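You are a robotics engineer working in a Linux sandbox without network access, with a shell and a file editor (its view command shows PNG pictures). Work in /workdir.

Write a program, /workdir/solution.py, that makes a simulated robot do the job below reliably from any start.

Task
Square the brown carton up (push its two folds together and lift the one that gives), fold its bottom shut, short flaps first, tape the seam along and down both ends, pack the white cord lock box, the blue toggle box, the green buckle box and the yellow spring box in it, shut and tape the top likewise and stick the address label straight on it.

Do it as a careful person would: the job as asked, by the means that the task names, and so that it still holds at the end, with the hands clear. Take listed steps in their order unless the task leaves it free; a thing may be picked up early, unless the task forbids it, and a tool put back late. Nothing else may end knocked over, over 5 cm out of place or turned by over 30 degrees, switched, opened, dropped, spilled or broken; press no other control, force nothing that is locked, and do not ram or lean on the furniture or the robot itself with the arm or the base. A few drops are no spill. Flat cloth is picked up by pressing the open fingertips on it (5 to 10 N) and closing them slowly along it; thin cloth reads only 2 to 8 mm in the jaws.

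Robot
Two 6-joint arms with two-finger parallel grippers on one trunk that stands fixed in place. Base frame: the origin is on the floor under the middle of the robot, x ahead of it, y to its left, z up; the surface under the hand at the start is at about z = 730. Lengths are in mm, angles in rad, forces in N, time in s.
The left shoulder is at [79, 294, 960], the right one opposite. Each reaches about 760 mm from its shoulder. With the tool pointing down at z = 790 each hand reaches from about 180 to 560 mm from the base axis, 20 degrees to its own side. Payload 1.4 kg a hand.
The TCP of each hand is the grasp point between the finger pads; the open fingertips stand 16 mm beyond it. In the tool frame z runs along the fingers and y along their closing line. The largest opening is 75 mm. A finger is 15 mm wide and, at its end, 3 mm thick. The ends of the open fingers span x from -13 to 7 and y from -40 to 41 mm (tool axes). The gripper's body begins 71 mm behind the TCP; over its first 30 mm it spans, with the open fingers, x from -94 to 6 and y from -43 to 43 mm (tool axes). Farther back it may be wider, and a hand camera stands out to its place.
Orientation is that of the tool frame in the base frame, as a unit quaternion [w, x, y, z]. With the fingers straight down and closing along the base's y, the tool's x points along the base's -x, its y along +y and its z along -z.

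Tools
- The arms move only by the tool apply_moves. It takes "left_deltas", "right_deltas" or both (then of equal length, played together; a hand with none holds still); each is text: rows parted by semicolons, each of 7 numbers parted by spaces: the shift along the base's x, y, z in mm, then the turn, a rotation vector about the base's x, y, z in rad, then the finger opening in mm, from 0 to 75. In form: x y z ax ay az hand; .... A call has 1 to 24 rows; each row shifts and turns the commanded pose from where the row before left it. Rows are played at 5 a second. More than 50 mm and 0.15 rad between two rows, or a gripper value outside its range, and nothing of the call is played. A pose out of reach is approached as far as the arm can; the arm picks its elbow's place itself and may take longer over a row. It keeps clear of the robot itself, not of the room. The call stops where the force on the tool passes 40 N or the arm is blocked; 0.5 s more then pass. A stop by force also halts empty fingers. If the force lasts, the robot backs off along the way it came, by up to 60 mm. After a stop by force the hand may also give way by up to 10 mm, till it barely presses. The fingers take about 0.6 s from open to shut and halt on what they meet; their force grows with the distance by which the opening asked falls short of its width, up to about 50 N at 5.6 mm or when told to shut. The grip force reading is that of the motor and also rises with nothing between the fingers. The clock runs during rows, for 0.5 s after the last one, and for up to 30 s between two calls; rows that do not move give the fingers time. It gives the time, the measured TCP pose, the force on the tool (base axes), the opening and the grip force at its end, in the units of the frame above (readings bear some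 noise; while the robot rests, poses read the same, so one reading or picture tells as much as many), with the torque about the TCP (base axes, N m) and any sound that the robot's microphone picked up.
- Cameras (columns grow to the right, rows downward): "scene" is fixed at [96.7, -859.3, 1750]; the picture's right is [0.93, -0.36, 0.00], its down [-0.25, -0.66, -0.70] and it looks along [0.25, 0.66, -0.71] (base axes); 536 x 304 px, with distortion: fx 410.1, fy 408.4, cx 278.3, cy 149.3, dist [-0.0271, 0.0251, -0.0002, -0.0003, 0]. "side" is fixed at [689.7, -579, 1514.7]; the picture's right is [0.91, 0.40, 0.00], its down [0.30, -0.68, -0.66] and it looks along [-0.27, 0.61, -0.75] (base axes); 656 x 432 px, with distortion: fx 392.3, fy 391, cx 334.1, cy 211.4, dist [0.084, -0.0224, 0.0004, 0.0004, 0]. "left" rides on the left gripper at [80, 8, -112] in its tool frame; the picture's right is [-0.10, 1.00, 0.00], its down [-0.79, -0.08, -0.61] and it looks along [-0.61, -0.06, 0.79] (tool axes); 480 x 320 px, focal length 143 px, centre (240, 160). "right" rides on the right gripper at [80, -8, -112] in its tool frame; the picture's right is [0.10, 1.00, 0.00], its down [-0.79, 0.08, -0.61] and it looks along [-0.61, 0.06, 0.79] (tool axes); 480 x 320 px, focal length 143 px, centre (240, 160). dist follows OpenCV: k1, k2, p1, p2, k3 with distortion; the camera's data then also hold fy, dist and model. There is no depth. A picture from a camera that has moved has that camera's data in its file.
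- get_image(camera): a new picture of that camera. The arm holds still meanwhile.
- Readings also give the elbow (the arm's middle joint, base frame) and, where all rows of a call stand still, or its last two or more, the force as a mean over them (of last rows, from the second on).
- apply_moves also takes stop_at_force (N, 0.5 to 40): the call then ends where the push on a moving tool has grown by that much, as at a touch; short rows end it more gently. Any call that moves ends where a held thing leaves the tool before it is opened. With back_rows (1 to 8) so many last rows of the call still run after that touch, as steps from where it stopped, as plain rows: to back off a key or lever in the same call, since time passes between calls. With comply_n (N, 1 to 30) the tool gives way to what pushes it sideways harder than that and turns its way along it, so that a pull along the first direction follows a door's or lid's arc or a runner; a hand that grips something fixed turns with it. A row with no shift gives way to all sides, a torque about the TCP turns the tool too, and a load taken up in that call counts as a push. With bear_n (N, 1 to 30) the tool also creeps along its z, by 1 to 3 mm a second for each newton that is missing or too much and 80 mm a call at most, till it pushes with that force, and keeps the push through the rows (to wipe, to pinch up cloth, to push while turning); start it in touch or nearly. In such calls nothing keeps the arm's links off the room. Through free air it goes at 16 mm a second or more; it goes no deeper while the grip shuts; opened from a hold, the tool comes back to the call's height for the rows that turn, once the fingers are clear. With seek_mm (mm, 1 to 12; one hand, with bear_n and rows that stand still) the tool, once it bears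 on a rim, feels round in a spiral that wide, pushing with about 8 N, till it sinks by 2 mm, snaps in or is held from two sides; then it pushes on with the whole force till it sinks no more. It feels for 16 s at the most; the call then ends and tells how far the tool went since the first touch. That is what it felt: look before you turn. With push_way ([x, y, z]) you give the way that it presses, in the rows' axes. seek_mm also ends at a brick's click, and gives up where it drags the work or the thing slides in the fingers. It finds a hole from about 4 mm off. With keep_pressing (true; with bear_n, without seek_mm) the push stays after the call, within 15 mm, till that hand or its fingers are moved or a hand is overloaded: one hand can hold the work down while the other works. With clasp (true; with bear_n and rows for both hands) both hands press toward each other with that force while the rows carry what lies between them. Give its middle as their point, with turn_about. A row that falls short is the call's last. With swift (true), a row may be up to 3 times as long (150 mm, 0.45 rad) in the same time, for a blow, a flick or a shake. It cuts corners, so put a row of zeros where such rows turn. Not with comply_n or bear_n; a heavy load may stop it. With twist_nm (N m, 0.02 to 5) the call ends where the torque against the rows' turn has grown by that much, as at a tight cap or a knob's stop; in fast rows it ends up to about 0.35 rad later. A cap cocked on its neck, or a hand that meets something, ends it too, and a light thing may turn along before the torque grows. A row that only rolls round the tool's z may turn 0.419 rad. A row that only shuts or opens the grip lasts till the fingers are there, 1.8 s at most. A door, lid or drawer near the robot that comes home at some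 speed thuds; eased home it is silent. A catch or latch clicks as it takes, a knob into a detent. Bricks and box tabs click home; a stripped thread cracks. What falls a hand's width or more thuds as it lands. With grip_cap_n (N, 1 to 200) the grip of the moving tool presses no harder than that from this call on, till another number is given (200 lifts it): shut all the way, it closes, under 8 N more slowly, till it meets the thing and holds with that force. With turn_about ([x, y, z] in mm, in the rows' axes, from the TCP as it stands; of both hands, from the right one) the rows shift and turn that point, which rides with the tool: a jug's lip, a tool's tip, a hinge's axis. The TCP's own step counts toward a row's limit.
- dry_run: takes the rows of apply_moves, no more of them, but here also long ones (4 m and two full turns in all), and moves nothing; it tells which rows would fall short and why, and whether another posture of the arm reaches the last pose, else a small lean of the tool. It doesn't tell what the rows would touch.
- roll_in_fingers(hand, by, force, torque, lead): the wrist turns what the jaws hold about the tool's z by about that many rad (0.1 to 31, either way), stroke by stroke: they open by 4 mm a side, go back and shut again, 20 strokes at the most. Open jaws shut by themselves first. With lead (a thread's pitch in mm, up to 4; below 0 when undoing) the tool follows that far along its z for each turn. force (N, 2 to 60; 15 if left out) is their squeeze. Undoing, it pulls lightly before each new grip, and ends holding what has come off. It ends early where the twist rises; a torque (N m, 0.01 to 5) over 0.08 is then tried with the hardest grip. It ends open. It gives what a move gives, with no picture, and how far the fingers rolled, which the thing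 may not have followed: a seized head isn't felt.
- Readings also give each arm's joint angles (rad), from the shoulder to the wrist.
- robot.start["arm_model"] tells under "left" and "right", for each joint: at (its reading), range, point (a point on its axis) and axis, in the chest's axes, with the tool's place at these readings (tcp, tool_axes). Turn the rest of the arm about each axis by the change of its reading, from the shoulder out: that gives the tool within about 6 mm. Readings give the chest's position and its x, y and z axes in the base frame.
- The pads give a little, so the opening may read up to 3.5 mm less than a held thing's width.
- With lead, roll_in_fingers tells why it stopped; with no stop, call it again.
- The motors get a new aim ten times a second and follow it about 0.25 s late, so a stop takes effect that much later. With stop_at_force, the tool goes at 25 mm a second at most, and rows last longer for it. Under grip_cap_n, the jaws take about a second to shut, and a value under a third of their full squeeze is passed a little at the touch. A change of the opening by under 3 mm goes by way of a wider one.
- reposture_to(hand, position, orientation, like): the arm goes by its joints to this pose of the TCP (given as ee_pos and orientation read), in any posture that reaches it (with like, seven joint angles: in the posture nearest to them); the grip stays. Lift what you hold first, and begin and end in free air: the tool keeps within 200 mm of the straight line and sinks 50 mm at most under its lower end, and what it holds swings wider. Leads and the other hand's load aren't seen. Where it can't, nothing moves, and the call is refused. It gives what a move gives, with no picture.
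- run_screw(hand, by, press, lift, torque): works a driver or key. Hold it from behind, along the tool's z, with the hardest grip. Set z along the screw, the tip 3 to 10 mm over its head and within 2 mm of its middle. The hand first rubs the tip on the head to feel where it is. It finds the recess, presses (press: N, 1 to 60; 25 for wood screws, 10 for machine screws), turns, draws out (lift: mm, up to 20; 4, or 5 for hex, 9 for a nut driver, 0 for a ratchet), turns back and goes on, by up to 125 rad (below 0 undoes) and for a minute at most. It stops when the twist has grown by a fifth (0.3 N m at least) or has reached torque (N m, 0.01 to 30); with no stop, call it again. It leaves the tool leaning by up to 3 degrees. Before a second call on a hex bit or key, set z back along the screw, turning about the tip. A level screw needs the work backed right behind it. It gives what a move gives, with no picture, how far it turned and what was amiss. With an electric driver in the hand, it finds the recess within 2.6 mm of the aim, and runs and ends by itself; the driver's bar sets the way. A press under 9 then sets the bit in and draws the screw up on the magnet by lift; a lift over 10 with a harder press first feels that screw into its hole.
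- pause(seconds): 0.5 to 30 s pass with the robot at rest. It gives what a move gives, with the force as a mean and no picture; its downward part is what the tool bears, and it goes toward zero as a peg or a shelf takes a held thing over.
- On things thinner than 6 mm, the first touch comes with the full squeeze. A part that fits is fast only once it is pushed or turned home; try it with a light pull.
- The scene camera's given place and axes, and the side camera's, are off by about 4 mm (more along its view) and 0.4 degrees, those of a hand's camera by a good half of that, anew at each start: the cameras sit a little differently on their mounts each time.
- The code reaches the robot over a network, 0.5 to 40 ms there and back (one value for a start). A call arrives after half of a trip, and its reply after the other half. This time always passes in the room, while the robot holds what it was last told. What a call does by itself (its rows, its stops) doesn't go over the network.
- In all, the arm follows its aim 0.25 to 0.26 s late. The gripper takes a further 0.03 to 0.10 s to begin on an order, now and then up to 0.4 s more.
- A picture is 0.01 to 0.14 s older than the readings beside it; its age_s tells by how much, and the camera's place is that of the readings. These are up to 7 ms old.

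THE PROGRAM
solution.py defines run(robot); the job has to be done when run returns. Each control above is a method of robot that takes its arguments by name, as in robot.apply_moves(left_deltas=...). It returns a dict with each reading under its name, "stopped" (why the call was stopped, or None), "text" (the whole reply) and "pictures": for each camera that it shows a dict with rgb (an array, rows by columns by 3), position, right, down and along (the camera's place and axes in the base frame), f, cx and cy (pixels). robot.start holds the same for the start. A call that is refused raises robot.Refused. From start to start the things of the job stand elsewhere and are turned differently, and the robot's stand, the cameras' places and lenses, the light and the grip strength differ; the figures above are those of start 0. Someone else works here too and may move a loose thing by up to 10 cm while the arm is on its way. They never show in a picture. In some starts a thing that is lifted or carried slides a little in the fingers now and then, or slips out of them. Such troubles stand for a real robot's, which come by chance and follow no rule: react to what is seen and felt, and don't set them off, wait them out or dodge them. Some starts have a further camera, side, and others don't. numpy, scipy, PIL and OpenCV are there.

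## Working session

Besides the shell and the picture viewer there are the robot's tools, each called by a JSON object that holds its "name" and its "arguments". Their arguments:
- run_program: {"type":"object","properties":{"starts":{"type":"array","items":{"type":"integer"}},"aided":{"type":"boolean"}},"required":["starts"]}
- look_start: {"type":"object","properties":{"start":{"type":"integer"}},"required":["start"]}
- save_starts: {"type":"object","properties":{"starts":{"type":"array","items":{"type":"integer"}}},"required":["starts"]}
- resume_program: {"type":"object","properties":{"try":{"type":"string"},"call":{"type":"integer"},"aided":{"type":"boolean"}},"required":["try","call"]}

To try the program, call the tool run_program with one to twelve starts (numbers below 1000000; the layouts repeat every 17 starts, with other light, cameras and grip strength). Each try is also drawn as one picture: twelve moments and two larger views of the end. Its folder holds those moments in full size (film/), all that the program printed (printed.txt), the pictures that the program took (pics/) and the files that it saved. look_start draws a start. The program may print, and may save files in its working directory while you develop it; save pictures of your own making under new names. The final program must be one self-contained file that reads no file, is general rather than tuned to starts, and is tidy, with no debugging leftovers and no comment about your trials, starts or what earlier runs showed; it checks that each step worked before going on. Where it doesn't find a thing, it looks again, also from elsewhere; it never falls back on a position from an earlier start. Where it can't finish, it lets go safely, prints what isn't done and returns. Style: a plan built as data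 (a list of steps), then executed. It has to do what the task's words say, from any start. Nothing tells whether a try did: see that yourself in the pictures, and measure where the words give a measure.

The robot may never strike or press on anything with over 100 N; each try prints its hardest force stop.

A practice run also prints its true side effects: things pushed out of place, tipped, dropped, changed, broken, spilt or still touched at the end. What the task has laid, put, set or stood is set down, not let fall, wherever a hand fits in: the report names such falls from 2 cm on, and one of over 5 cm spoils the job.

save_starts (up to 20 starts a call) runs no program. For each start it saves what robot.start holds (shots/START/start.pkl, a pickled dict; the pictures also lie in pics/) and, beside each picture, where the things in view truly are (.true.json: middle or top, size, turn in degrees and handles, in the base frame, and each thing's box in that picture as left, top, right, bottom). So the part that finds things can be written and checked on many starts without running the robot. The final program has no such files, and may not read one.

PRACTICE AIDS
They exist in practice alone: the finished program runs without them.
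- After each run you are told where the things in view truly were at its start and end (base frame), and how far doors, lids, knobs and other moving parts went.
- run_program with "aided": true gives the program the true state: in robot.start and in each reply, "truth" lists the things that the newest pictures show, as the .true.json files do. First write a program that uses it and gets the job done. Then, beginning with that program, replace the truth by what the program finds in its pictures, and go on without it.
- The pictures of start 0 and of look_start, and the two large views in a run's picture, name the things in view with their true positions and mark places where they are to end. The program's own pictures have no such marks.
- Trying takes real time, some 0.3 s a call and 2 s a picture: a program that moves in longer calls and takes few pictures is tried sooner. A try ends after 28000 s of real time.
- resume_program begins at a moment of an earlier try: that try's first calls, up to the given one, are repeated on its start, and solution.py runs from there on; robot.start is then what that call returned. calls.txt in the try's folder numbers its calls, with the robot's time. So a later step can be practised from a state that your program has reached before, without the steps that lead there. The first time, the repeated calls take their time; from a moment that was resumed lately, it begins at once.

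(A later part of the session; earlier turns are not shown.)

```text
truly, parts that move: brown carton front bottom flap turns from 90 (shut) to 0 (open) degrees: 0 at the start, 0 to 90.6 on the way, 90 at the end; brown carton back bottom flap turns from 90 (shut) to 0 (open) degrees: 0 at the start, 0 to 90.8 on the way, 90 at the end; brown carton left bottom flap turns from 90 (shut) to 0 (open) degrees: 0 at the start, 0 to 163.8 on the way, 89.7 at the end; brown carton back wall turns from 90 (shut) to 0 (open) degrees: 178 at the start, 45 to 178 on the way, 91.4 at the end; brown carton left wall turns from 90 (shut) to 0 (open) degrees: 2 at the start, 2 to 135 on the way, 88.6 at the end; brown carton right bottom flap turns from 90 (shut) to 0 (open) degrees: -0 at the start, -0 to 163.1 on the way, 95.9 at the end; brown carton right wall turns from 90 (shut) to 0 (open) degrees: 2 at the start, 2 to 135 on the way, 88.6 at the end; brown carton front top flap turns from 90 (shut) to 0 (open) degrees: 0 at the start, -1.1 to 90.3 on the way, 90.3 at the end
END step 24 time #991 sim 1860 real 3481 cpu 539 pics 311

start 68: the program ran to its end; ended at 1639 s after 979 calls; force stops 0; side effects: none; picture: runs/087_start68/film.png
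truly, at the start (base frame, mm): brown carton middle [360.0, -31.0, 732.0], turned -71.0 degrees; white cord lock box middle [332.0, 212.0, 748.0], turned 29.0 degrees; brown carton inside top [322.0, -44.0, 808.0], turned -71.0 degrees; blue toggle box middle [457.0, 361.0, 748.0], turned 37.0 degrees; green buckle box middle [471.0, 257.0, 748.0], turned 160.0 degrees; yellow spring box middle [592.0, 223.0, 748.0], turned 68.0 degrees; address label middle [638.0, -318.0, 805.0], turned -106.0 degrees; brown carton left bottom flap middle [273.0, -24.0, 738.0], turned to 0.0 degrees (shut 90.0, open 0.0); brown carton front bottom flap middle [280.0, -58.0, 732.0], turned to 0.0 degrees (shut 90.0, open 0.0); brown carton left wall middle [348.0, 2.0, 738.0], turned to 2.0 degrees (shut 90.0, open 0.0); brown carton back bottom flap middle [329.0, -200.0, 741.0], turned to 0.0 degrees (shut 90.0, open 0.0); brown carton back wall middle [409.0, -172.0, 741.0], turned to 178.0 degrees (shut 90.0, open 0.0); brown carton left top flap middle [424.0, 29.0, 738.0], turned to 0.0 degrees (shut 90.0, open 0.0); brown carton front top flap middle [439.0, -3.0, 732.0], turned to 0.0 degrees (shut 90.0, open 0.0); brown carton right bottom flap middle [344.0, -232.0, 734.0], turned to -0.0 degrees (shut 90.0, open 0.0); brown carton back top flap middle [488.0, -145.0, 741.0], turned to 0.0 degrees (shut 90.0, open 0.0)
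truly, at the end (base frame, mm): white cord lock box middle [446.0, 106.0, 755.0], turned 179.0 degrees; brown carton inside top [436.0, 57.0, 738.0], turned -90.0 degrees; blue toggle box middle [450.0, 46.0, 751.0], turned 180.0 degrees; green buckle box middle [438.0, 112.0, 791.0], turned -3.0 degrees; yellow spring box middle [441.0, 50.0, 787.0], turned 178.0 degrees; address label middle [402.0, 57.0, 825.0], turned 1.0 degrees; red tape gun middle [415.0, -349.0, 759.0], turned -5.0 degrees; brown carton left top flap middle [437.0, 129.0, 819.0], turned to 89.8 degrees (shut 90.0, open 0.0); brown carton left wall middle [436.0, 167.0, 777.0], turned to 88.5 degrees (shut 90.0, open 0.0); brown carton back top flap middle [397.0, 54.0, 823.0], turned to 90.1 degrees (shut 90.0, open 0.0); brown carton back wall middle [359.0, 53.0, 777.0], turned to 91.5 degrees (shut 90.0, open 0.0); brown carton left bottom flap middle [437.0, 129.0, 735.0], turned to 89.7 degrees (shut 90.0, open 0.0); brown carton front top flap middle [475.0, 57.0, 823.0], turned to 90.1 degrees (shut 90.0, open 0.0); brown carton right wall middle [436.0, -56.0, 777.0], turned to 88.5 degrees (shut 90.0, open 0.0); brown carton right top flap middle [435.0, -19.0, 813.0], turned to 99.1 degrees (shut 90.0, open 0.0); brown carton back bottom flap middle [397.0, 53.0, 732.0], turned to 90.0 degrees (shut 90.0, open 0.0)
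truly, parts that move: brown carton left bottom flap turns from 90 (shut) to 0 (open) degrees: 0 at the start, 0 to 164.1 on the way, 89.7 at the end; brown carton front bottom flap turns from 90 (shut) to 0 (open) degrees: 0 at the start, -0.3 to 90.6 on the way, 90 at the end; brown carton left wall turns from 90 (shut) to 0 (open) degrees: 2 at the start, 2 to 135 on the way, 88.5 at the end; brown carton back bottom flap turns from 90 (shut) to 0 (open) degrees: 0 at the start, -0.3 to 90.7 on the way, 90 at the end; brown carton back wall turns from 90 (shut) to 0 (open) degrees: 178 at the start, 45 to 178 on the way, 91.5 at the end; brown carton left top flap turns from 90 (shut) to 0 (open) degrees: 0 at the start, 0 to 97.1 on the way, 89.8 at the end; brown carton front top flap turns from 90 (shut) to 0 (open) degrees: 0 at the start, -0.3 to 90.3 on the way, 90.1 at the end; brown carton right bottom flap turns from 90 (shut) to 0 (open) degrees: -0 at the start, -0 to 163.6 on the way, 96.3 at the end
END step 28 done #979 sim 1639 real 2746 cpu 112 pics 313

start 69: the program ran to its end; ended at 1699 s after 1000 calls; force stops 0; side effects: none; picture: runs/087_start69/film.png
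truly, at the start (base frame, mm): white cord lock box middle [693.0, 300.0, 748.0], turned -23.0 degrees; brown carton inside top [458.0, 123.0, 808.0], turned -90.0 degrees; blue toggle box middle [652.0, 437.0, 748.0], turned -132.0 degrees; green buckle box middle [469.0, 429.0, 748.0], turned -12.0 degrees; yellow spring box middle [538.0, 504.0, 748.0], turned -176.0 degrees; address label middle [693.0, -257.0, 805.0], turned -90.0 degrees; brown carton back bottom flap middle [414.0, -27.0, 741.0], turned to 0.0 degrees (shut 90.0, open 0.0); brown carton right bottom flap middle [418.0, -62.0, 734.0], turned to -0.0 degrees (shut 90.0, open 0.0); brown carton front bottom flap middle [414.0, 123.0, 732.0], turned to 0.0 degrees (shut 90.0, open 0.0); brown carton back wall middle [498.0, -27.0, 741.0], turned to 178.0 degrees (shut 90.0, open 0.0); brown carton left bottom flap middle [418.0, 158.0, 738.0], turned to 0.0 degrees (shut 90.0, open 0.0); brown carton right wall middle [498.0, -62.0, 734.0], turned to 2.0 degrees (shut 90.0, open 0.0); brown carton left wall middle [498.0, 158.0, 738.0], turned to 2.0 degrees (shut 90.0, open 0.0); brown carton back top flap middle [582.0, -27.0, 741.0], turned to 0.0 degrees (shut 90.0, open 0.0); brown carton right top flap middle [578.0, -62.0, 734.0], turned to -0.0 degrees (shut 90.0, open 0.0); brown carton left top flap middle [578.0, 158.0, 738.0], turned to 0.0 degrees (shut 90.0, open 0.0)
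truly, at the end (base frame, mm): brown carton middle [533.0, 30.0, 777.0], turned -111.0 degrees; white cord lock box middle [505.0, 96.0, 755.0], turned 158.0 degrees; brown carton inside top [462.0, 58.0, 738.0], turned -111.0 degrees; blue toggle box middle [483.0, 39.0, 751.0], turned -22.0 degrees; green buckle box middle [508.0, 103.0, 791.0], turned 159.0 degrees; yellow spring box middle [487.0, 47.0, 787.0], turned -21.0 degrees; address label middle [429.0, 69.0, 825.0], turned -20.0 degrees; brown carton left top flap middle [488.0, 124.0, 819.0], turned to 89.9 degrees (shut 90.0, open 0.0); brown carton back top flap middle [424.0, 67.0, 823.0], turned to 90.2 degrees (shut 90.0, open 0.0); brown carton back wall middle [388.0, 81.0, 777.0], turned to 91.6 degrees (shut 90.0, open 0.0); brown carton left wall middle [500.0, 160.0, 777.0], turned to 88.4 degrees (shut 90.0, open 0.0); red tape gun middle [525.0, -355.0, 759.0], turned 0.0 degrees; brown carton right wall middle [421.0, -49.0, 777.0], turned to 88.4 degrees (shut 90.0, open 0.0); brown carton left bottom flap middle [488.0, 124.0, 735.0], turned to 89.7 degrees (shut 90.0, open 0.0); brown carton back bottom flap middle [424.0, 67.0, 732.0], turned to 90.0 degrees (shut 90.0, open 0.0); brown carton right top flap middle [434.0, -13.0, 813.0], turned to 99.4 degrees (shut 90.0, open 0.0)
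truly, parts that move: brown carton back bottom flap turns from 90 (shut) to 0 (open) degrees: 0 at the start, 0 to 90.7 on the way, 90 at the end; brown carton right bottom flap turns from 90 (shut) to 0 (open) degrees: -0 at the start, -0 to 163.5 on the way, 95.9 at the end; brown carton front bottom flap turns from 90 (shut) to 0 (open) degrees: 0 at the start, 0 to 90.5 on the way, 90 at the end; brown carton back wall turns from 90 (shut) to 0 (open) degrees: 178 at the start, 45 to 178 on the way, 91.6 at the end; brown carton left bottom flap turns from 90 (shut) to 0 (open) degrees: 0 at the start, 0 to 163.4 on the way, 89.7 at the end; brown carton right wall turns from 90 (shut) to 0 (open) degrees: 2 at the start, 2 to 135 on the way, 88.4 at the end; brown carton left wall turns from 90 (shut) to 0 (open) degrees: 2 at the start, 2 to 135 on the way, 88.4 at the end; brown carton back top flap turns from 90 (shut) to 0 (open) degrees: 0 at the start, -1.2 to 90.6 on the way, 90.2 at the end
END step 28 done #1000 sim 1699 real 2892 cpu 146 pics 326

start 73: the program ran to its end; ended at 1827 s after 1042 calls; force stops 0; side effects: none; picture: runs/087_start73/film.png
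truly, at the start (base frame, mm): white cord lock box middle [430.0, 217.0, 748.0], turned -160.0 degrees; brown carton inside top [435.0, -37.0, 808.0], turned -48.0 degrees; blue toggle box middle [477.0, 323.0, 748.0], turned -153.0 degrees; green buckle box middle [626.0, 172.0, 748.0], turned 34.0 degrees; yellow spring box middle [599.0, 427.0, 748.0], turned 106.0 degrees; address label middle [790.0, -240.0, 805.0], turned -116.0 degrees; brown carton left bottom flap middle [381.0, -38.0, 738.0], turned to 0.0 degrees (shut 90.0, open 0.0); brown carton front bottom flap middle [402.0, -66.0, 732.0], turned to 0.0 degrees (shut 90.0, open 0.0); brown carton left wall middle [441.0, 16.0, 738.0], turned to 2.0 degrees (shut 90.0, open 0.0); brown carton back bottom flap middle [502.0, -178.0, 741.0], turned to 0.0 degrees (shut 90.0, open 0.0); brown carton left top flap middle [500.0, 69.0, 738.0], turned to 0.0 degrees (shut 90.0, open 0.0); brown carton front top flap middle [527.0, 46.0, 732.0], turned to 0.0 degrees (shut 90.0, open 0.0); brown carton right bottom flap middle [528.0, -201.0, 734.0], turned to -0.0 degrees (shut 90.0, open 0.0); brown carton back wall middle [564.0, -122.0, 741.0], turned to 178.0 degrees (shut 90.0, open 0.0); brown carton back top flap middle [627.0, -66.0, 741.0], turned to 0.0 degrees (shut 90.0, open 0.0)
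truly, at the end (base frame, mm): brown carton middle [529.0, 46.0, 777.0], turned -98.0 degrees; white cord lock box middle [468.0, 106.0, 755.0], turned -9.0 degrees; brown carton inside top [453.0, 56.0, 738.0], turned -98.0 degrees; green buckle box middle [464.0, 50.0, 787.0], turned 172.0 degrees; yellow spring box middle [462.0, 117.0, 791.0], turned 170.0 degrees; address label middle [420.0, 47.0, 825.0], turned -9.0 degrees; brown carton left top flap middle [463.0, 127.0, 819.0], turned to 89.9 degrees (shut 90.0, open 0.0); brown carton left wall middle [467.0, 165.0, 777.0], turned to 88.5 degrees (shut 90.0, open 0.0); brown carton back top flap middle [414.0, 57.0, 823.0], turned to 90.2 degrees (shut 90.0, open 0.0); red tape gun middle [501.0, -374.0, 759.0], turned -8.0 degrees; brown carton back wall middle [376.0, 62.0, 777.0], turned to 91.5 degrees (shut 90.0, open 0.0); brown carton left bottom flap middle [463.0, 127.0, 735.0], turned to 89.7 degrees (shut 90.0, open 0.0); brown carton right wall middle [438.0, -57.0, 777.0], turned to 88.5 degrees (shut 90.0, open 0.0); brown carton front top flap middle [491.0, 51.0, 823.0], turned to 90.1 degrees (shut 90.0, open 0.0); brown carton right top flap middle [442.0, -19.0, 813.0], turned to 99.0 degrees (shut 90.0, open 0.0); brown carton back bottom flap middle [414.0, 57.0, 732.0], turned to 90.0 degrees (shut 90.0, open 0.0)
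truly, parts that move: brown carton left bottom flap turns from 90 (shut) to 0 (open) degrees: 0 at the start, 0 to 163.5 on the way, 89.7 at the end; brown carton front bottom flap turns from 90 (shut) to 0 (open) degrees: 0 at the start, -1.5 to 90.6 on the way, 90 at the end; brown carton left wall turns from 90 (shut) to 0 (open) degrees: 2 at the start, 2 to 135 on the way, 88.5 at the end; brown carton back bottom flap turns from 90 (shut) to 0 (open) degrees: 0 at the start, -1.5 to 90.6 on the way, 90 at the end; brown carton left top flap turns from 90 (shut) to 0 (open) degrees: 0 at the start, 0 to 97.3 on the way, 89.9 at the end; brown carton front top flap turns from 90 (shut) to 0 (open) degrees: 0 at the start, -0.8 to 90.3 on the way, 90.1 at the end; brown carton right bottom flap turns from 90 (shut) to 0 (open) degrees: -0 at the start, -0 to 161.9 on the way, 94.9 at the end; brown carton back wall turns from 90 (shut) to 0 (open) degrees: 178 at the start, 45 to 178 on the way, 91.5 at the end
END step 28 done #1042 sim 1827 real 3310 cpu 281 pics 332

start 74: the program ran to its end; ended at 1760 s after 1074 calls; force stops 0; side effects: none; picture: runs/087_start74/film.png
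truly, at the start (base frame, mm): white cord lock box middle [404.0, 257.0, 748.0], turned -112.0 degrees; brown carton inside top [414.0, 37.0, 808.0], turned -116.0 degrees; blue toggle box middle [395.0, 378.0, 748.0], turned -161.0 degrees; green buckle box middle [557.0, 242.0, 748.0], turned 68.0 degrees; yellow spring box middle [675.0, 359.0, 748.0], turned -165.0 degrees; address label middle [622.0, -275.0, 805.0], turned -104.0 degrees; brown carton back bottom flap middle [307.0, -78.0, 741.0], turned to 0.0 degrees (shut 90.0, open 0.0); brown carton back wall middle [383.0, -115.0, 741.0], turned to 178.0 degrees (shut 90.0, open 0.0); brown carton front bottom flap middle [374.0, 57.0, 732.0], turned to 0.0 degrees (shut 90.0, open 0.0); brown carton right wall middle [367.0, -147.0, 734.0], turned to 2.0 degrees (shut 90.0, open 0.0); brown carton left bottom flap middle [393.0, 86.0, 738.0], turned to 0.0 degrees (shut 90.0, open 0.0); brown carton left wall middle [465.0, 51.0, 738.0], turned to 2.0 degrees (shut 90.0, open 0.0); brown carton back top flap middle [458.0, -152.0, 741.0], turned to 0.0 degrees (shut 90.0, open 0.0); brown carton front top flap middle [524.0, -18.0, 732.0], turned to 0.0 degrees (shut 90.0, open 0.0); brown carton left top flap middle [536.0, 15.0, 738.0], turned to 0.0 degrees (shut 90.0, open 0.0)
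truly, at the end (base frame, mm): brown carton middle [503.0, 47.0, 777.0], turned -101.0 degrees; white cord lock box middle [435.0, 111.0, 755.0], turned -13.0 degrees; brown carton inside top [427.0, 62.0, 738.0], turned -101.0 degrees; blue toggle box middle [429.0, 48.0, 753.0], turned -15.0 degrees; green buckle box middle [440.0, 118.0, 791.0], turned 166.0 degrees; yellow spring box middle [440.0, 55.0, 789.0], turned -13.0 degrees; address label middle [392.0, 64.0, 826.0], turned -12.0 degrees; brown carton left top flap middle [442.0, 132.0, 819.0], turned to 90.0 degrees (shut 90.0, open 0.0); brown carton left wall middle [448.0, 170.0, 777.0], turned to 88.5 degrees (shut 90.0, open 0.0); brown carton back top flap middle [389.0, 65.0, 823.0], turned to 90.3 degrees (shut 90.0, open 0.0); brown carton back wall middle [351.0, 73.0, 777.0], turned to 91.5 degrees (shut 90.0, open 0.0); brown carton left bottom flap middle [442.0, 132.0, 735.0], turned to 89.7 degrees (shut 90.0, open 0.0); brown carton front top flap middle [465.0, 54.0, 823.0], turned to 90.1 degrees (shut 90.0, open 0.0); brown carton right wall middle [406.0, -50.0, 777.0], turned to 88.5 degrees (shut 90.0, open 0.0); brown carton back bottom flap middle [389.0, 65.0, 732.0], turned to 90.0 degrees (shut 90.0, open 0.0); brown carton right top flap middle [412.0, -13.0, 813.0], turned to 99.0 degrees (shut 90.0, open 0.0)
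truly, parts that move: brown carton back bottom flap turns from 90 (shut) to 0 (open) degrees: 0 at the start, 0 to 90.9 on the way, 90 at the end; brown carton back wall turns from 90 (shut) to 0 (open) degrees: 178 at the start, 45 to 178 on the way, 91.5 at the end; brown carton front bottom flap turns from 90 (shut) to 0 (open) degrees: 0 at the start, 0 to 90.6 on the way, 90 at the end; brown carton right wall turns from 90 (shut) to 0 (open) degrees: 2 at the start, 2 to 135 on the way, 88.5 at the end; brown carton left bottom flap turns from 90 (shut) to 0 (open) degrees: 0 at the start, 0 to 163.2 on the way, 89.7 at the end; brown carton left wall turns from 90 (shut) to 0 (open) degrees: 2 at the start, 2 to 135 on the way, 88.5 at the end; brown carton back top flap turns from 90 (shut) to 0 (open) degrees: 0 at the start, -0.1 to 90.5 on the way, 90.3 at the end; brown carton front top flap turns from 90 (shut) to 0 (open) degrees: 0 at the start, -0.2 to 90.3 on the way, 90.1 at the end
END step 28 done #1074 sim 1760 real 2886 cpu 124 pics 348

start 75: the program ran to its end; ended at 1696 s after 974 calls; force stops 0; side effects: none; picture: runs/087_start75/film.png
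truly, at the start (base frame, mm): white cord lock box middle [598.0, 184.0, 748.0], turned 31.0 degrees; brown carton inside top [365.0, 108.0, 808.0], turned -89.0 degrees; blue toggle box middle [323.0, 342.0, 748.0], turned -46.0 degrees; green buckle box middle [601.0, 34.0, 748.0], turned 62.0 degrees; yellow spring box middle [455.0, 329.0, 748.0], turned -171.0 degrees; address label middle [607.0, -334.0, 805.0], turned -54.0 degrees; brown carton back bottom flap middle [324.0, -43.0, 741.0], turned to 0.0 degrees (shut 90.0, open 0.0); brown carton back wall middle [408.0, -41.0, 741.0], turned to 178.0 degrees (shut 90.0, open 0.0); brown carton left bottom flap middle [324.0, 142.0, 738.0], turned to 0.0 degrees (shut 90.0, open 0.0); brown carton front bottom flap middle [321.0, 107.0, 732.0], turned to 0.0 degrees (shut 90.0, open 0.0); brown carton back top flap middle [492.0, -39.0, 741.0], turned to 0.0 degrees (shut 90.0, open 0.0); brown carton left wall middle [404.0, 144.0, 738.0], turned to 2.0 degrees (shut 90.0, open 0.0); brown carton left top flap middle [483.0, 146.0, 738.0], turned to 0.0 degrees (shut 90.0, open 0.0); brown carton front top flap middle [488.0, 111.0, 732.0], turned to 0.0 degrees (shut 90.0, open 0.0); label feeder middle [628.0, -319.0, 767.0], turned -54.0 degrees
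truly, at the end (base frame, mm): brown carton middle [502.0, -22.0, 777.0], turned -55.0 degrees; white cord lock box middle [419.0, -18.0, 755.0], turned -149.0 degrees; brown carton inside top [439.0, -66.0, 738.0], turned -55.0 degrees; blue toggle box middle [458.0, -67.0, 751.0], turned -143.0 degrees; green buckle box middle [407.0, -18.0, 791.0], turned -147.0 degrees; yellow spring box middle [445.0, -66.0, 787.0], turned 33.0 degrees; address label middle [425.0, -101.0, 825.0], turned 37.0 degrees; brown carton back wall middle [379.0, -114.0, 777.0], turned to 91.6 degrees (shut 90.0, open 0.0); brown carton back top flap middle [410.0, -92.0, 823.0], turned to 90.3 degrees (shut 90.0, open 0.0); brown carton right top flap middle [483.0, -129.0, 813.0], turned to 98.8 degrees (shut 90.0, open 0.0); brown carton right wall middle [505.0, -159.0, 777.0], turned to 88.4 degrees (shut 90.0, open 0.0); brown carton back bottom flap middle [410.0, -92.0, 732.0], turned to 90.0 degrees (shut 90.0, open 0.0); red tape gun middle [494.0, -483.0, 759.0], turned -9.0 degrees; brown carton left wall middle [375.0, 23.0, 777.0], turned to 88.4 degrees (shut 90.0, open 0.0); brown carton front top flap middle [471.0, -44.0, 823.0], turned to 90.1 degrees (shut 90.0, open 0.0); brown carton left top flap middle [398.0, -8.0, 819.0], turned to 90.0 degrees (shut 90.0, open 0.0)
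truly, parts that move: brown carton back bottom flap turns from 90 (shut) to 0 (open) degrees: 0 at the start, -1.5 to 90.6 on the way, 90 at the end; brown carton back wall turns from 90 (shut) to 0 (open) degrees: 178 at the start, 45 to 178 on the way, 91.6 at the end; brown carton left bottom flap turns from 90 (shut) to 0 (open) degrees: 0 at the start, 0 to 162.1 on the way, 89.7 at the end; brown carton front bottom flap turns from 90 (shut) to 0 (open) degrees: 0 at the start, -1.5 to 90.7 on the way, 90 at the end; brown carton back top flap turns from 90 (shut) to 0 (open) degrees: 0 at the start, -0.5 to 90.5 on the way, 90.3 at the end; brown carton left wall turns from 90 (shut) to 0 (open) degrees: 2 at the start, 2 to 135 on the way, 88.4 at the end; brown carton left top flap turns from 90 (shut) to 0 (open) degrees: 0 at the start, 0 to 97.2 on the way, 90 at the end; brown carton front top flap turns from 90 (shut) to 0 (open) degrees: 0 at the start, -0.1 to 90.3 on the way, 90.1 at the end
END step 28 done #974 sim 1696 real 2898 cpu 148 pics 307

start 76: the program ran to its end; ended at 1904 s after 1074 calls; force stops 0; side effects: none; picture: runs/087_start76/film.png
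truly, at the start (base frame, mm): white cord lock box middle [350.0, 257.0, 748.0], turned 120.0 degrees; brown carton inside top [322.0, 34.0, 808.0], turned -82.0 degrees; blue toggle box middle [375.0, 363.0, 748.0], turned 6.0 degrees; green buckle box middle [483.0, 292.0, 748.0], turned -109.0 degrees; yellow spring box middle [568.0, 93.0, 748.0], turned 106.0 degrees; address label middle [534.0, -266.0, 805.0], turned -110.0 degrees; brown carton back bottom flap middle [300.0, -121.0, 741.0], turned to 0.0 degrees (shut 90.0, open 0.0); brown carton front bottom flap middle [279.0, 27.0, 732.0], turned to 0.0 degrees (shut 90.0, open 0.0); brown carton left bottom flap middle [277.0, 63.0, 738.0], turned to 0.0 degrees (shut 90.0, open 0.0); brown carton back wall middle [383.0, -109.0, 741.0], turned to 178.0 degrees (shut 90.0, open 0.0); brown carton right bottom flap middle [309.0, -155.0, 734.0], turned to -0.0 degrees (shut 90.0, open 0.0); brown carton left wall middle [357.0, 74.0, 738.0], turned to 2.0 degrees (shut 90.0, open 0.0); brown carton right wall middle [388.0, -144.0, 734.0], turned to 2.0 degrees (shut 90.0, open 0.0); brown carton left top flap middle [436.0, 85.0, 738.0], turned to 0.0 degrees (shut 90.0, open 0.0); brown carton back top flap middle [466.0, -97.0, 741.0], turned to 0.0 degrees (shut 90.0, open 0.0); brown carton front top flap middle [445.0, 51.0, 732.0], turned to 0.0 degrees (shut 90.0, open 0.0)
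truly, at the end (base frame, mm): brown carton middle [501.0, 106.0, 777.0], turned -88.0 degrees; white cord lock box middle [438.0, 153.0, 755.0], turned 1.0 degrees; brown carton inside top [425.0, 103.0, 738.0], turned -88.0 degrees; blue toggle box middle [451.0, 90.0, 753.0], turned -180.0 degrees; green buckle box middle [430.0, 164.0, 791.0], turned -178.0 degrees; yellow spring box middle [452.0, 104.0, 788.0], turned -179.0 degrees; address label middle [393.0, 106.0, 825.0], turned 3.0 degrees; brown carton left top flap middle [423.0, 174.0, 819.0], turned to 90.0 degrees (shut 90.0, open 0.0); brown carton left wall middle [420.0, 213.0, 777.0], turned to 88.4 degrees (shut 90.0, open 0.0); red tape gun middle [393.0, -463.0, 759.0], turned 25.0 degrees; brown carton back top flap middle [386.0, 97.0, 823.0], turned to 90.3 degrees (shut 90.0, open 0.0); brown carton back wall middle [348.0, 96.0, 777.0], turned to 91.6 degrees (shut 90.0, open 0.0); brown carton left bottom flap middle [423.0, 174.0, 735.0], turned to 89.7 degrees (shut 90.0, open 0.0); brown carton front top flap middle [463.0, 104.0, 823.0], turned to 90.0 degrees (shut 90.0, open 0.0); brown carton back bottom flap middle [386.0, 97.0, 732.0], turned to 90.0 degrees (shut 90.0, open 0.0); label feeder middle [559.0, -274.0, 767.0], turned -110.0 degrees
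truly, parts that move: brown carton back bottom flap turns from 90 (shut) to 0 (open) degrees: 0 at the start, 0 to 90.6 on the way, 90 at the end; brown carton front bottom flap turns from 90 (shut) to 0 (open) degrees: 0 at the start, 0 to 90.7 on the way, 90 at the end; brown carton left bottom flap turns from 90 (shut) to 0 (open) degrees: 0 at the start, 0 to 163 on the way, 89.7 at the end; brown carton back wall turns from 90 (shut) to 0 (open) degrees: 178 at the start, 45 to 178 on the way, 91.6 at the end; brown carton right bottom flap turns from 90 (shut) to 0 (open) degrees: -0 at the start, -0 to 163.8 on the way, 89.7 at the end; brown carton left wall turns from 90 (shut) to 0 (open) degrees: 2 at the start, 2 to 135 on the way, 88.4 at the end; brown carton right wall turns from 90 (shut) to 0 (open) degrees: 2 at the start, 2 to 135 on the way, 88.4 at the end; brown carton left top flap turns from 90 (shut) to 0 (open) degrees: 0 at the start, 0 to 97.2 on the way, 90 at the end
END step 28 done #1074 sim 1904 real 3355 cpu 305 pics 342

start 78: the program ran to its end; ended at 2036 s after 1128 calls; force stops 0; side effects: pk carton back top is still touched; pk carton front top is still touched; pk gun is still touched; picture: runs/087_start78/film.png
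truly, at the start (base frame, mm): white cord lock box middle [570.0, 158.0, 748.0], turned 15.0 degrees; brown carton inside top [472.0, -46.0, 808.0], turned -96.0 degrees; blue toggle box middle [482.0, 325.0, 748.0], turned -38.0 degrees; green buckle box middle [713.0, 143.0, 748.0], turned 82.0 degrees; yellow spring box middle [690.0, 337.0, 748.0], turned 1.0 degrees; address label middle [680.0, -236.0, 805.0], turned -107.0 degrees; brown carton back bottom flap middle [412.0, -190.0, 741.0], turned to 0.0 degrees (shut 90.0, open 0.0); brown carton front bottom flap middle [428.0, -41.0, 732.0], turned to 0.0 degrees (shut 90.0, open 0.0); brown carton left bottom flap middle [436.0, -7.0, 738.0], turned to 0.0 degrees (shut 90.0, open 0.0); brown carton right bottom flap middle [412.0, -225.0, 734.0], turned to -0.0 degrees (shut 90.0, open 0.0); brown carton back wall middle [495.0, -199.0, 741.0], turned to 178.0 degrees (shut 90.0, open 0.0); brown carton left wall middle [515.0, -15.0, 738.0], turned to 2.0 degrees (shut 90.0, open 0.0); brown carton right wall middle [491.0, -234.0, 734.0], turned to 2.0 degrees (shut 90.0, open 0.0); brown carton back top flap middle [578.0, -208.0, 741.0], turned to 0.0 degrees (shut 90.0, open 0.0); brown carton front top flap middle [595.0, -59.0, 732.0], turned to 0.0 degrees (shut 90.0, open 0.0); brown carton left top flap middle [595.0, -24.0, 738.0], turned to 0.0 degrees (shut 90.0, open 0.0)
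truly, at the end (base frame, mm): brown carton middle [557.0, 50.0, 777.0], turned -31.0 degrees; white cord lock box middle [478.0, 13.0, 755.0], turned -122.0 degrees; brown carton inside top [518.0, -16.0, 738.0], turned -31.0 degrees; blue toggle box middle [530.0, -17.0, 751.0], turned -121.0 degrees; green buckle box middle [521.0, -16.0, 787.0], turned 59.0 degrees; yellow spring box middle [466.0, 17.0, 791.0], turned -125.0 degrees; address label middle [680.0, -236.0, 805.0], turned -107.0 degrees; brown carton left top flap middle [456.0, 22.0, 819.0], turned to 89.8 degrees (shut 90.0, open 0.0); brown carton left wall middle [423.0, 41.0, 777.0], turned to 88.5 degrees (shut 90.0, open 0.0); red tape gun middle [693.0, -131.0, 914.0], turned 129.0 degrees; brown carton front top flap middle [537.0, 17.0, 823.0], turned to 90.1 degrees (shut 90.0, open 0.0); brown carton back top flap middle [501.0, -51.0, 823.0], turned to 90.0 degrees (shut 90.0, open 0.0); brown carton left bottom flap middle [456.0, 22.0, 735.0], turned to 89.7 degrees (shut 90.0, open 0.0); brown carton back wall middle [481.0, -83.0, 777.0], turned to 91.5 degrees (shut 90.0, open 0.0); brown carton front bottom flap middle [537.0, 17.0, 732.0], turned to 89.9 degrees (shut 90.0, open 0.0); brown carton back bottom flap middle [501.0, -51.0, 732.0], turned to 90.0 degrees (shut 90.0, open 0.0)
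truly, parts that move: brown carton back bottom flap turns from 90 (shut) to 0 (open) degrees: 0 at the start, 0 to 90.6 on the way, 90 at the end; brown carton front bottom flap turns from 90 (shut) to 0 (open) degrees: 0 at the start, 0 to 90.6 on the way, 89.9 at the end; brown carton left bottom flap turns from 90 (shut) to 0 (open) degrees: 0 at the start, 0 to 163 on the way, 89.7 at the end; brown carton right bottom flap turns from 90 (shut) to 0 (open) degrees: -0 at the start, -0 to 163.1 on the way, 94.1 at the end; brown carton back wall turns from 90 (shut) to 0 (open) degrees: 178 at the start, 45 to 178 on the way, 91.5 at the end; brown carton left wall turns from 90 (shut) to 0 (open) degrees: 2 at the start, 2 to 135 on the way, 88.5 at the end; brown carton right wall turns from 90 (shut) to 0 (open) degrees: 2 at the start, 2 to 135 on the way, 88.6 at the end; brown carton back top flap turns from 90 (shut) to 0 (open) degrees: 0 at the start, -0.6 to 90.6 on the way, 90 at the end
END step 23 time #1128 sim 2036 real 3482 cpu 336 pics 390

start 82: the program ran to its end; ended at 2005 s after 1067 calls; force stops 1, the hardest at 40 N; side effects: pk label is still touched; picture: runs/087_start82/film.png
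truly, at the start (base frame, mm): white cord lock box middle [544.0, 272.0, 748.0], turned -104.0 degrees; brown carton inside top [435.0, 57.0, 808.0], turned -83.0 degrees; blue toggle box middle [667.0, 385.0, 748.0], turned 144.0 degrees; green buckle box middle [483.0, 432.0, 748.0], turned 172.0 degrees; yellow spring box middle [604.0, 493.0, 748.0], turned -177.0 degrees; address label middle [745.0, -164.0, 805.0], turned -115.0 degrees; brown carton back bottom flap middle [408.0, -97.0, 741.0], turned to 0.0 degrees (shut 90.0, open 0.0); brown carton front bottom flap middle [391.0, 52.0, 732.0], turned to 0.0 degrees (shut 90.0, open 0.0); brown carton left bottom flap middle [391.0, 87.0, 738.0], turned to 0.0 degrees (shut 90.0, open 0.0); brown carton back wall middle [491.0, -87.0, 741.0], turned to 178.0 degrees (shut 90.0, open 0.0); brown carton left wall middle [470.0, 97.0, 738.0], turned to 2.0 degrees (shut 90.0, open 0.0); brown carton back top flap middle [575.0, -78.0, 741.0], turned to 0.0 degrees (shut 90.0, open 0.0); brown carton front top flap middle [558.0, 71.0, 732.0], turned to 0.0 degrees (shut 90.0, open 0.0); brown carton left top flap middle [550.0, 106.0, 738.0], turned to 0.0 degrees (shut 90.0, open 0.0)
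truly, at the end (base frame, mm): brown carton middle [587.0, 2.0, 777.0], turned -97.0 degrees; white cord lock box middle [529.0, 64.0, 755.0], turned -8.0 degrees; brown carton inside top [511.0, 11.0, 738.0], turned -97.0 degrees; blue toggle box middle [522.0, -1.0, 753.0], turned -7.0 degrees; green buckle box middle [522.0, 73.0, 791.0], turned -8.0 degrees; yellow spring box middle [524.0, 13.0, 788.0], turned -8.0 degrees; address label middle [719.0, -156.0, 833.0], turned -114.0 degrees; brown carton left wall middle [525.0, 124.0, 777.0], turned to 91.7 degrees (shut 90.0, open 0.0); brown carton left top flap middle [519.0, 86.0, 819.0], turned to 89.9 degrees (shut 90.0, open 0.0); brown carton left bottom flap middle [519.0, 86.0, 735.0], turned to 89.7 degrees (shut 90.0, open 0.0); label feeder middle [769.0, -175.0, 767.0], turned -115.0 degrees; brown carton back top flap middle [473.0, 20.0, 823.0], turned to 90.2 degrees (shut 90.0, open 0.0); brown carton front top flap middle [550.0, 6.0, 823.0], turned to 90.3 degrees (shut 90.0, open 0.0); brown carton back bottom flap middle [473.0, 20.0, 732.0], turned to 90.0 degrees (shut 90.0, open 0.0); brown carton back wall middle [435.0, 24.0, 777.0], turned to 88.3 degrees (shut 90.0, open 0.0); brown carton front bottom flap middle [550.0, 6.0, 732.0], turned to 90.0 degrees (shut 90.0, open 0.0)
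truly, parts that move: brown carton back bottom flap turns from 90 (shut) to 0 (open) degrees: 0 at the start, -1.5 to 90.6 on the way, 90 at the end; brown carton front bottom flap turns from 90 (shut) to 0 (open) degrees: 0 at the start, -1.5 to 90.8 on the way, 90 at the end; brown carton left bottom flap turns from 90 (shut) to 0 (open) degrees: 0 at the start, 0 to 163.4 on the way, 89.7 at the end; brown carton back wall turns from 90 (shut) to 0 (open) degrees: 178 at the start, 45 to 178 on the way, 88.3 at the end; brown carton left wall turns from 90 (shut) to 0 (open) degrees: 2 at the start, 2 to 135 on the way, 91.7 at the end; brown carton back top flap turns from 90 (shut) to 0 (open) degrees: 0 at the start, -0.4 to 90.6 on the way, 90.2 at the end; brown carton front top flap turns from 90 (shut) to 0 (open) degrees: 0 at the start, -0.4 to 90.3 on the way, 90.3 at the end; brown carton left top flap turns from 90 (shut) to 0 (open) degrees: 0 at the start, 0 to 97.3 on the way, 89.9 at the end
END step 24 time #1067 sim 2005 real 3482 cpu 422 pics 341

start 83: the program ran to its end; ended at 2068 s after 1150 calls; force stops 1, the hardest at 50 N; side effects: none; picture: runs/087_start83/film.png
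truly, at the start (base frame, mm): white cord lock box middle [453.0, 36.0, 748.0], turned 8.0 degrees; brown carton inside top [299.0, -123.0, 808.0], turned -136.0 degrees; blue toggle box middle [534.0, 186.0, 748.0], turned 44.0 degrees; green buckle box middle [572.0, -15.0, 748.0], turned 141.0 degrees; yellow spring box middle [644.0, 65.0, 748.0], turned -93.0 degrees; address label middle [303.0, -485.0, 805.0], turned -148.0 degrees; brown carton back top flap middle [276.0, -316.0, 741.0], turned to 0.0 degrees (shut 90.0, open 0.0); brown carton front top flap middle [385.0, -213.0, 732.0], turned to 0.0 degrees (shut 90.0, open 0.0); brown carton back wall middle [219.0, -256.0, 741.0], turned to 178.0 degrees (shut 90.0, open 0.0); brown carton left top flap middle [407.0, -186.0, 738.0], turned to 0.0 degrees (shut 90.0, open 0.0); brown carton left bottom flap middle [297.0, -70.0, 738.0], turned to 0.0 degrees (shut 90.0, open 0.0); brown carton left wall middle [352.0, -128.0, 738.0], turned to 2.0 degrees (shut 90.0, open 0.0); brown carton front bottom flap middle [269.0, -92.0, 732.0], turned to 0.0 degrees (shut 90.0, open 0.0); brown carton back bottom flap middle [161.0, -195.0, 741.0], turned to 0.0 degrees (shut 90.0, open 0.0); label feeder middle [317.0, -507.0, 767.0], turned -148.0 degrees; carton leaflet middle [626.0, -296.0, 863.0], turned -130.0 degrees
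truly, at the end (base frame, mm): brown carton middle [298.0, -37.0, 777.0], turned 95.0 degrees; white cord lock box middle [358.0, -18.0, 751.0], turned -172.0 degrees; blue toggle box middle [368.0, -81.0, 755.0], turned -177.0 degrees; green buckle box middle [380.0, -93.0, 791.0], turned -173.0 degrees; yellow spring box middle [373.0, -29.0, 787.0], turned 4.0 degrees; address label middle [303.0, -485.0, 805.0], turned -148.0 degrees; brown carton back top flap middle [456.0, -17.0, 861.0], turned to -7.9 degrees (shut 90.0, open 0.0); brown carton left top flap middle [380.0, -107.0, 840.0], turned to 57.5 degrees (shut 90.0, open 0.0); brown carton front top flap middle [292.0, -38.0, 861.0], turned to -9.5 degrees (shut 90.0, open 0.0); brown carton left wall middle [384.0, -139.0, 777.0], turned to 87.4 degrees (shut 90.0, open 0.0); brown carton back wall middle [450.0, -17.0, 777.0], turned to 92.6 degrees (shut 90.0, open 0.0); brown carton right top flap middle [369.0, 47.0, 813.0], turned to 99.4 degrees (shut 90.0, open 0.0); brown carton left bottom flap middle [379.0, -101.0, 735.0], turned to 89.7 degrees (shut 90.0, open 0.0); brown carton back bottom flap middle [412.0, -21.0, 732.0], turned to 90.0 degrees (shut 90.0, open 0.0); brown carton front bottom flap middle [336.0, -34.0, 732.0], turned to 90.0 degrees (shut 90.0, open 0.0); brown carton right wall middle [364.0, 84.0, 777.0], turned to 87.4 degrees (shut 90.0, open 0.0)
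truly, parts that move: brown carton back top flap turns from 90 (shut) to 0 (open) degrees: 0 at the start, -19.6 to 1.7 on the way, -7.9 at the end; brown carton front top flap turns from 90 (shut) to 0 (open) degrees: 0 at the start, -22.1 to 1.8 on the way, -9.5 at the end; brown carton back wall turns from 90 (shut) to 0 (open) degrees: 178 at the start, 45 to 178 on the way, 92.6 at the end; brown carton left top flap turns from 90 (shut) to 0 (open) degrees: 0 at the start, 0 to 97 on the way, 57.5 at the end; brown carton left bottom flap turns from 90 (shut) to 0 (open) degrees: 0 at the start, 0 to 158.4 on the way, 89.7 at the end; brown carton left wall turns from 90 (shut) to 0 (open) degrees: 2 at the start, 2 to 135 on the way, 87.4 at the end; brown carton front bottom flap turns from 90 (shut) to 0 (open) degrees: 0 at the start, -1.5 to 90.7 on the way, 90 at the end; brown carton back bottom flap turns from 90 (shut) to 0 (open) degrees: 0 at the start, -1.5 to 90.6 on the way, 90 at the end
END step 18 time #1150 sim 2068 real 3481 cpu 339 pics 389
```

```bash
cd /workdir; tools/tr 87 | cut -c1-150
```

```text
-- 62
#629 pack box 4 of 4: the yellow spring box has slid in the fingers
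-- 63
-- 64
#86 open the flat carton: not yet as it should be
#470 pack box 1 of 4: the carton does not get to its place
#479 pack box 1 of 4: the carton does not get to its place
#514 pack box 1 of 4: the carton does not get to its place
-- 68
-- 69
-- 73
#125 stand the carton bottom up: not yet as it should be
-- 74
#196 lay the tape gun ready: the fingers missed the gun
#589 pack box 3 of 4: the green buckle box has moved
#984 stick the address label on: the label is no longer where it was
-- 75
-- 76
#414 pack box 1 of 4: the carton does not get to its place
#894 stick the address label on: the label has stayed on the feeder
#922 stick the address label on: the carton has moved
#938 stick the address label on: the label has stayed on the feeder
-- 78
#713 pack box 4 of 4: no box can be taken
#1079 tape the top from the other end: the carton does not get to its place
-- 82
#560 pack box 2 of 4: (left hand): the force on the tool passed its limit at 40 N (the readings are from after the stop)
#919 tape the top from the other end: no place to work on the carton
#930 tape the top from the other end: no place to work on the carton
-- 83
#199 stand the carton bottom up: the blue toggle box has moved
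#296 lay the tape gun ready: no place for the gun
#785 pack box 2 of 4: the green buckle box has slid in the fingers
#844 pack box 2 of 4: (left hand): the force on the tool passed its limit at 50 N (the readings are from after the stop)
#897 pack box 2 of 4: the green buckle box has slid in the fingers
```

```bash
cd /workdir; ls; wc -l src/*.py; cat tools/build.py; grep -n "def label_poses" -A70 src/f_holds.py
```

```text
__pycache__
dev.py
lib0.py
pics
runs
shots
solution.py
src
src_079
src_080
src_083
src_085
src_086
src_087
start0
tools
v
   223 src/a_base.py
   174 src/b_arm.py
   341 src/c_things.py
   302 src/d_motion.py
   235 src/e_vision.py
   477 src/f_holds.py
   353 src/g_sight.py
   731 src/h_steps.py
    74 src/i_plan.py
  2910 total
"""concatenate src/*.py into a self-contained solution (default /workdir/solution.py)"""
import glob,re,sys
s=''.join(open(f).read() for f in sorted(glob.glob('/workdir/src/*.py')))
s=re.sub(r'(?m)^ *self\.peek\(.*\n','',s); assert 'peek' not in s
compile(s,'s','exec'); open((sys.argv+['/workdir/solution.py'])[1],'w').write(s); print(s.count('\n'),'lines')
261:    def label_poses(self, carton, skip=()):
262-        """One hand at the feeder and on the carton with the label, the other pressing it on, and its place there."""
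263-        label, options = self.things["label"], []
264-        veer, first, lean, roll, facing, side = combinations(range(-60, 61, 15), (44, 52, 60, 68), (62, 68), (90, -90),
265-                                                             (0, 180), (1, -1))
266-        taking, laying = (shift(-LABEL_THIRD - 1) @ pointing(veer, angle, roll) @ AT_TIP for angle in (first, lean))
267-        goals = carton.pose @ shift(0, side * LABEL_ASIDE, TOP + 3) @ turn("z", facing)
268-        poses = np.stack([label.pose @ shift(x, 0, z) @ taking for x, z in ((-45, 14), (0, 0), (-25, 55))]
269-                         + [goals @ shift(x, 0, z) @ laying for x, z in ((20, 85), (0, 0), (-55, 12))], 1)
270-        for hand in HANDS:
271-            hold = self.choose(hand, poses, 12, abs(veer) / 2 + (68 - lean) / 2 + 68 - first - side - roll / 90,
272-                               near=[[self.things["feeder"]]] * 3 + [[carton]] * 3,
273-                               skip=("carton", "label", "feeder", *skip))
274-            goal = inv(carton.pose) @ goals[(poses == hold.poses).all((1, 2, 3)).argmax()]
275-            options.append((hold, hold if hold.merit < -6 else self.press_poses(
276-                OTHER[hand], carton, [origin(goal)[:2]], repeats=goal[0, 0] * vec(LABEL_THIRD, 5),
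277-                beside=self.sweep(hand, hold.poses[4:], 12)), goal))
278-        return max(options, key=lambda option: min(option[0].merit, option[1].merit))
279-
280-    def labelling_poses(self, carton):
281-        return self.label_poses(carton, ("gun",))[:2] if "label" in self.things else ()
282-
283-    def clasp_poses(self, hand, way):
284-        """Shut fingers against a wall: before, all along the carton's way, and after.
285-
286-        The carton can swivel on the fingertips, so they need to follow only a share of its turn.
287-        """
288-        tumble, walls = tumble_between(way[0], way[-1]), clasped_walls(hand, way) @ shift(CARD / 2)
289-        phase, slant, side, behind = combinations(range(0, 360, 10 if tumble else 20), (20, 29, 38, 50), (-1, 1),
290-                                                  (0,) if tumble else (0, 0.35, 0.7))
291-        rolled = SIGN[hand] * ROLL_DOWN * tumble * np.eye(len(way))[-1]
292-        swivel = -behind[:, None] * wrap(yaw_of(walls) - yaw_of(walls[3]))
293-        grips = turn("y", -90) @ turn("z", phase) @ turn("x", side * slant) @ AT_TIP
294-        poses = touching(walls @ turn("x", rolled) @ turn("z", swivel) @ grips[:, None], walls[:, :3, 0])
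295-        before, after = (moved(poses[:, [k]], 22 * walls[k, :3, 0]) for k in (0, -1))
296-        return self.on_carton(hand, np.concatenate([before, poses, after], 1), 0,
297-                              abs(slant - 38) / 4 + 6 * behind, way[:1] + way + way[-1:])
298-
299-    def straddle_poses(self, carton, **conditions):
300-        """Open left fingers above and on the two long flaps, ahead of the gun."""
301-        lean, swing, roll, along = combinations(range(10, 61, 10), range(-45, 46, 9), (0, 180), (45, 70))
302-        poses = touching(carton.pose @ shift(along, 0, TOP) @ pointing(180 + swing, lean, roll) @ AT_TIP, Z)
303-        return self.on_carton("left", np.stack([moved(poses, 70 * Z), poses], 1), OPEN,
304-                              abs(swing) / 3 + abs(lean - 35) / 10 + along / 8,
305-                              [carton.shut()] * 2, pushes=np.outer((0, -HOLD_PUSH), Z), **conditions)
306-
307-    def stroke_poses(self, carton, gun):
308-        """The right hand's poses along the stroke, for a gun held as given."""
309-        poses = np.array([gun_on(carton, *place) for place in STROKE.values()]) @ inv(gun.pose)
310-        pushes = np.array([roller_push(carton, place) for place in STROKE])
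311-        return self.on_carton("right", poses[None], 22, 0, [carton.shut()] * len(poses), held=gun,
312-                              pushes=pushes, at=point_of(gun.pose, *ROLLER))
313-
314-    def sweep(self, hand, poses, gap, held=None):
315-        """All the balls of an arm at some poses."""
316-        arm = self.arms[hand]
317-        return arm.balls(arm.solve(poses)[0], gap, held).reshape(-1, 4)
318-
319-    def taping_poses(self, carton):
320-        """The stroke, and the hold on both flaps while it starts."""
321-        gun = self.arms["right"].held or make_gun().at(inv(self.taping_grip))
322-        stroke = self.stroke_poses(carton, gun)
323-        yield stroke
324-        yield self.straddle_poses(carton, beside=self.sweep("right", stroke.poses[[2, 5]], 22, gun) + vec(0, 0, 0, 20))
325-
326-    def push_poses(self, hand, carton, side):
327-        """Fingers that push a long flap shut from outside.
328-
329-        Best they lean over its edge: then they bear down from the start and do not tip the carton.
330-        """
331-        direction, lean, roll = combinations(range(0, 360, 20), (15, 25, 35, 45, 55), range(0, 360, 30))
```

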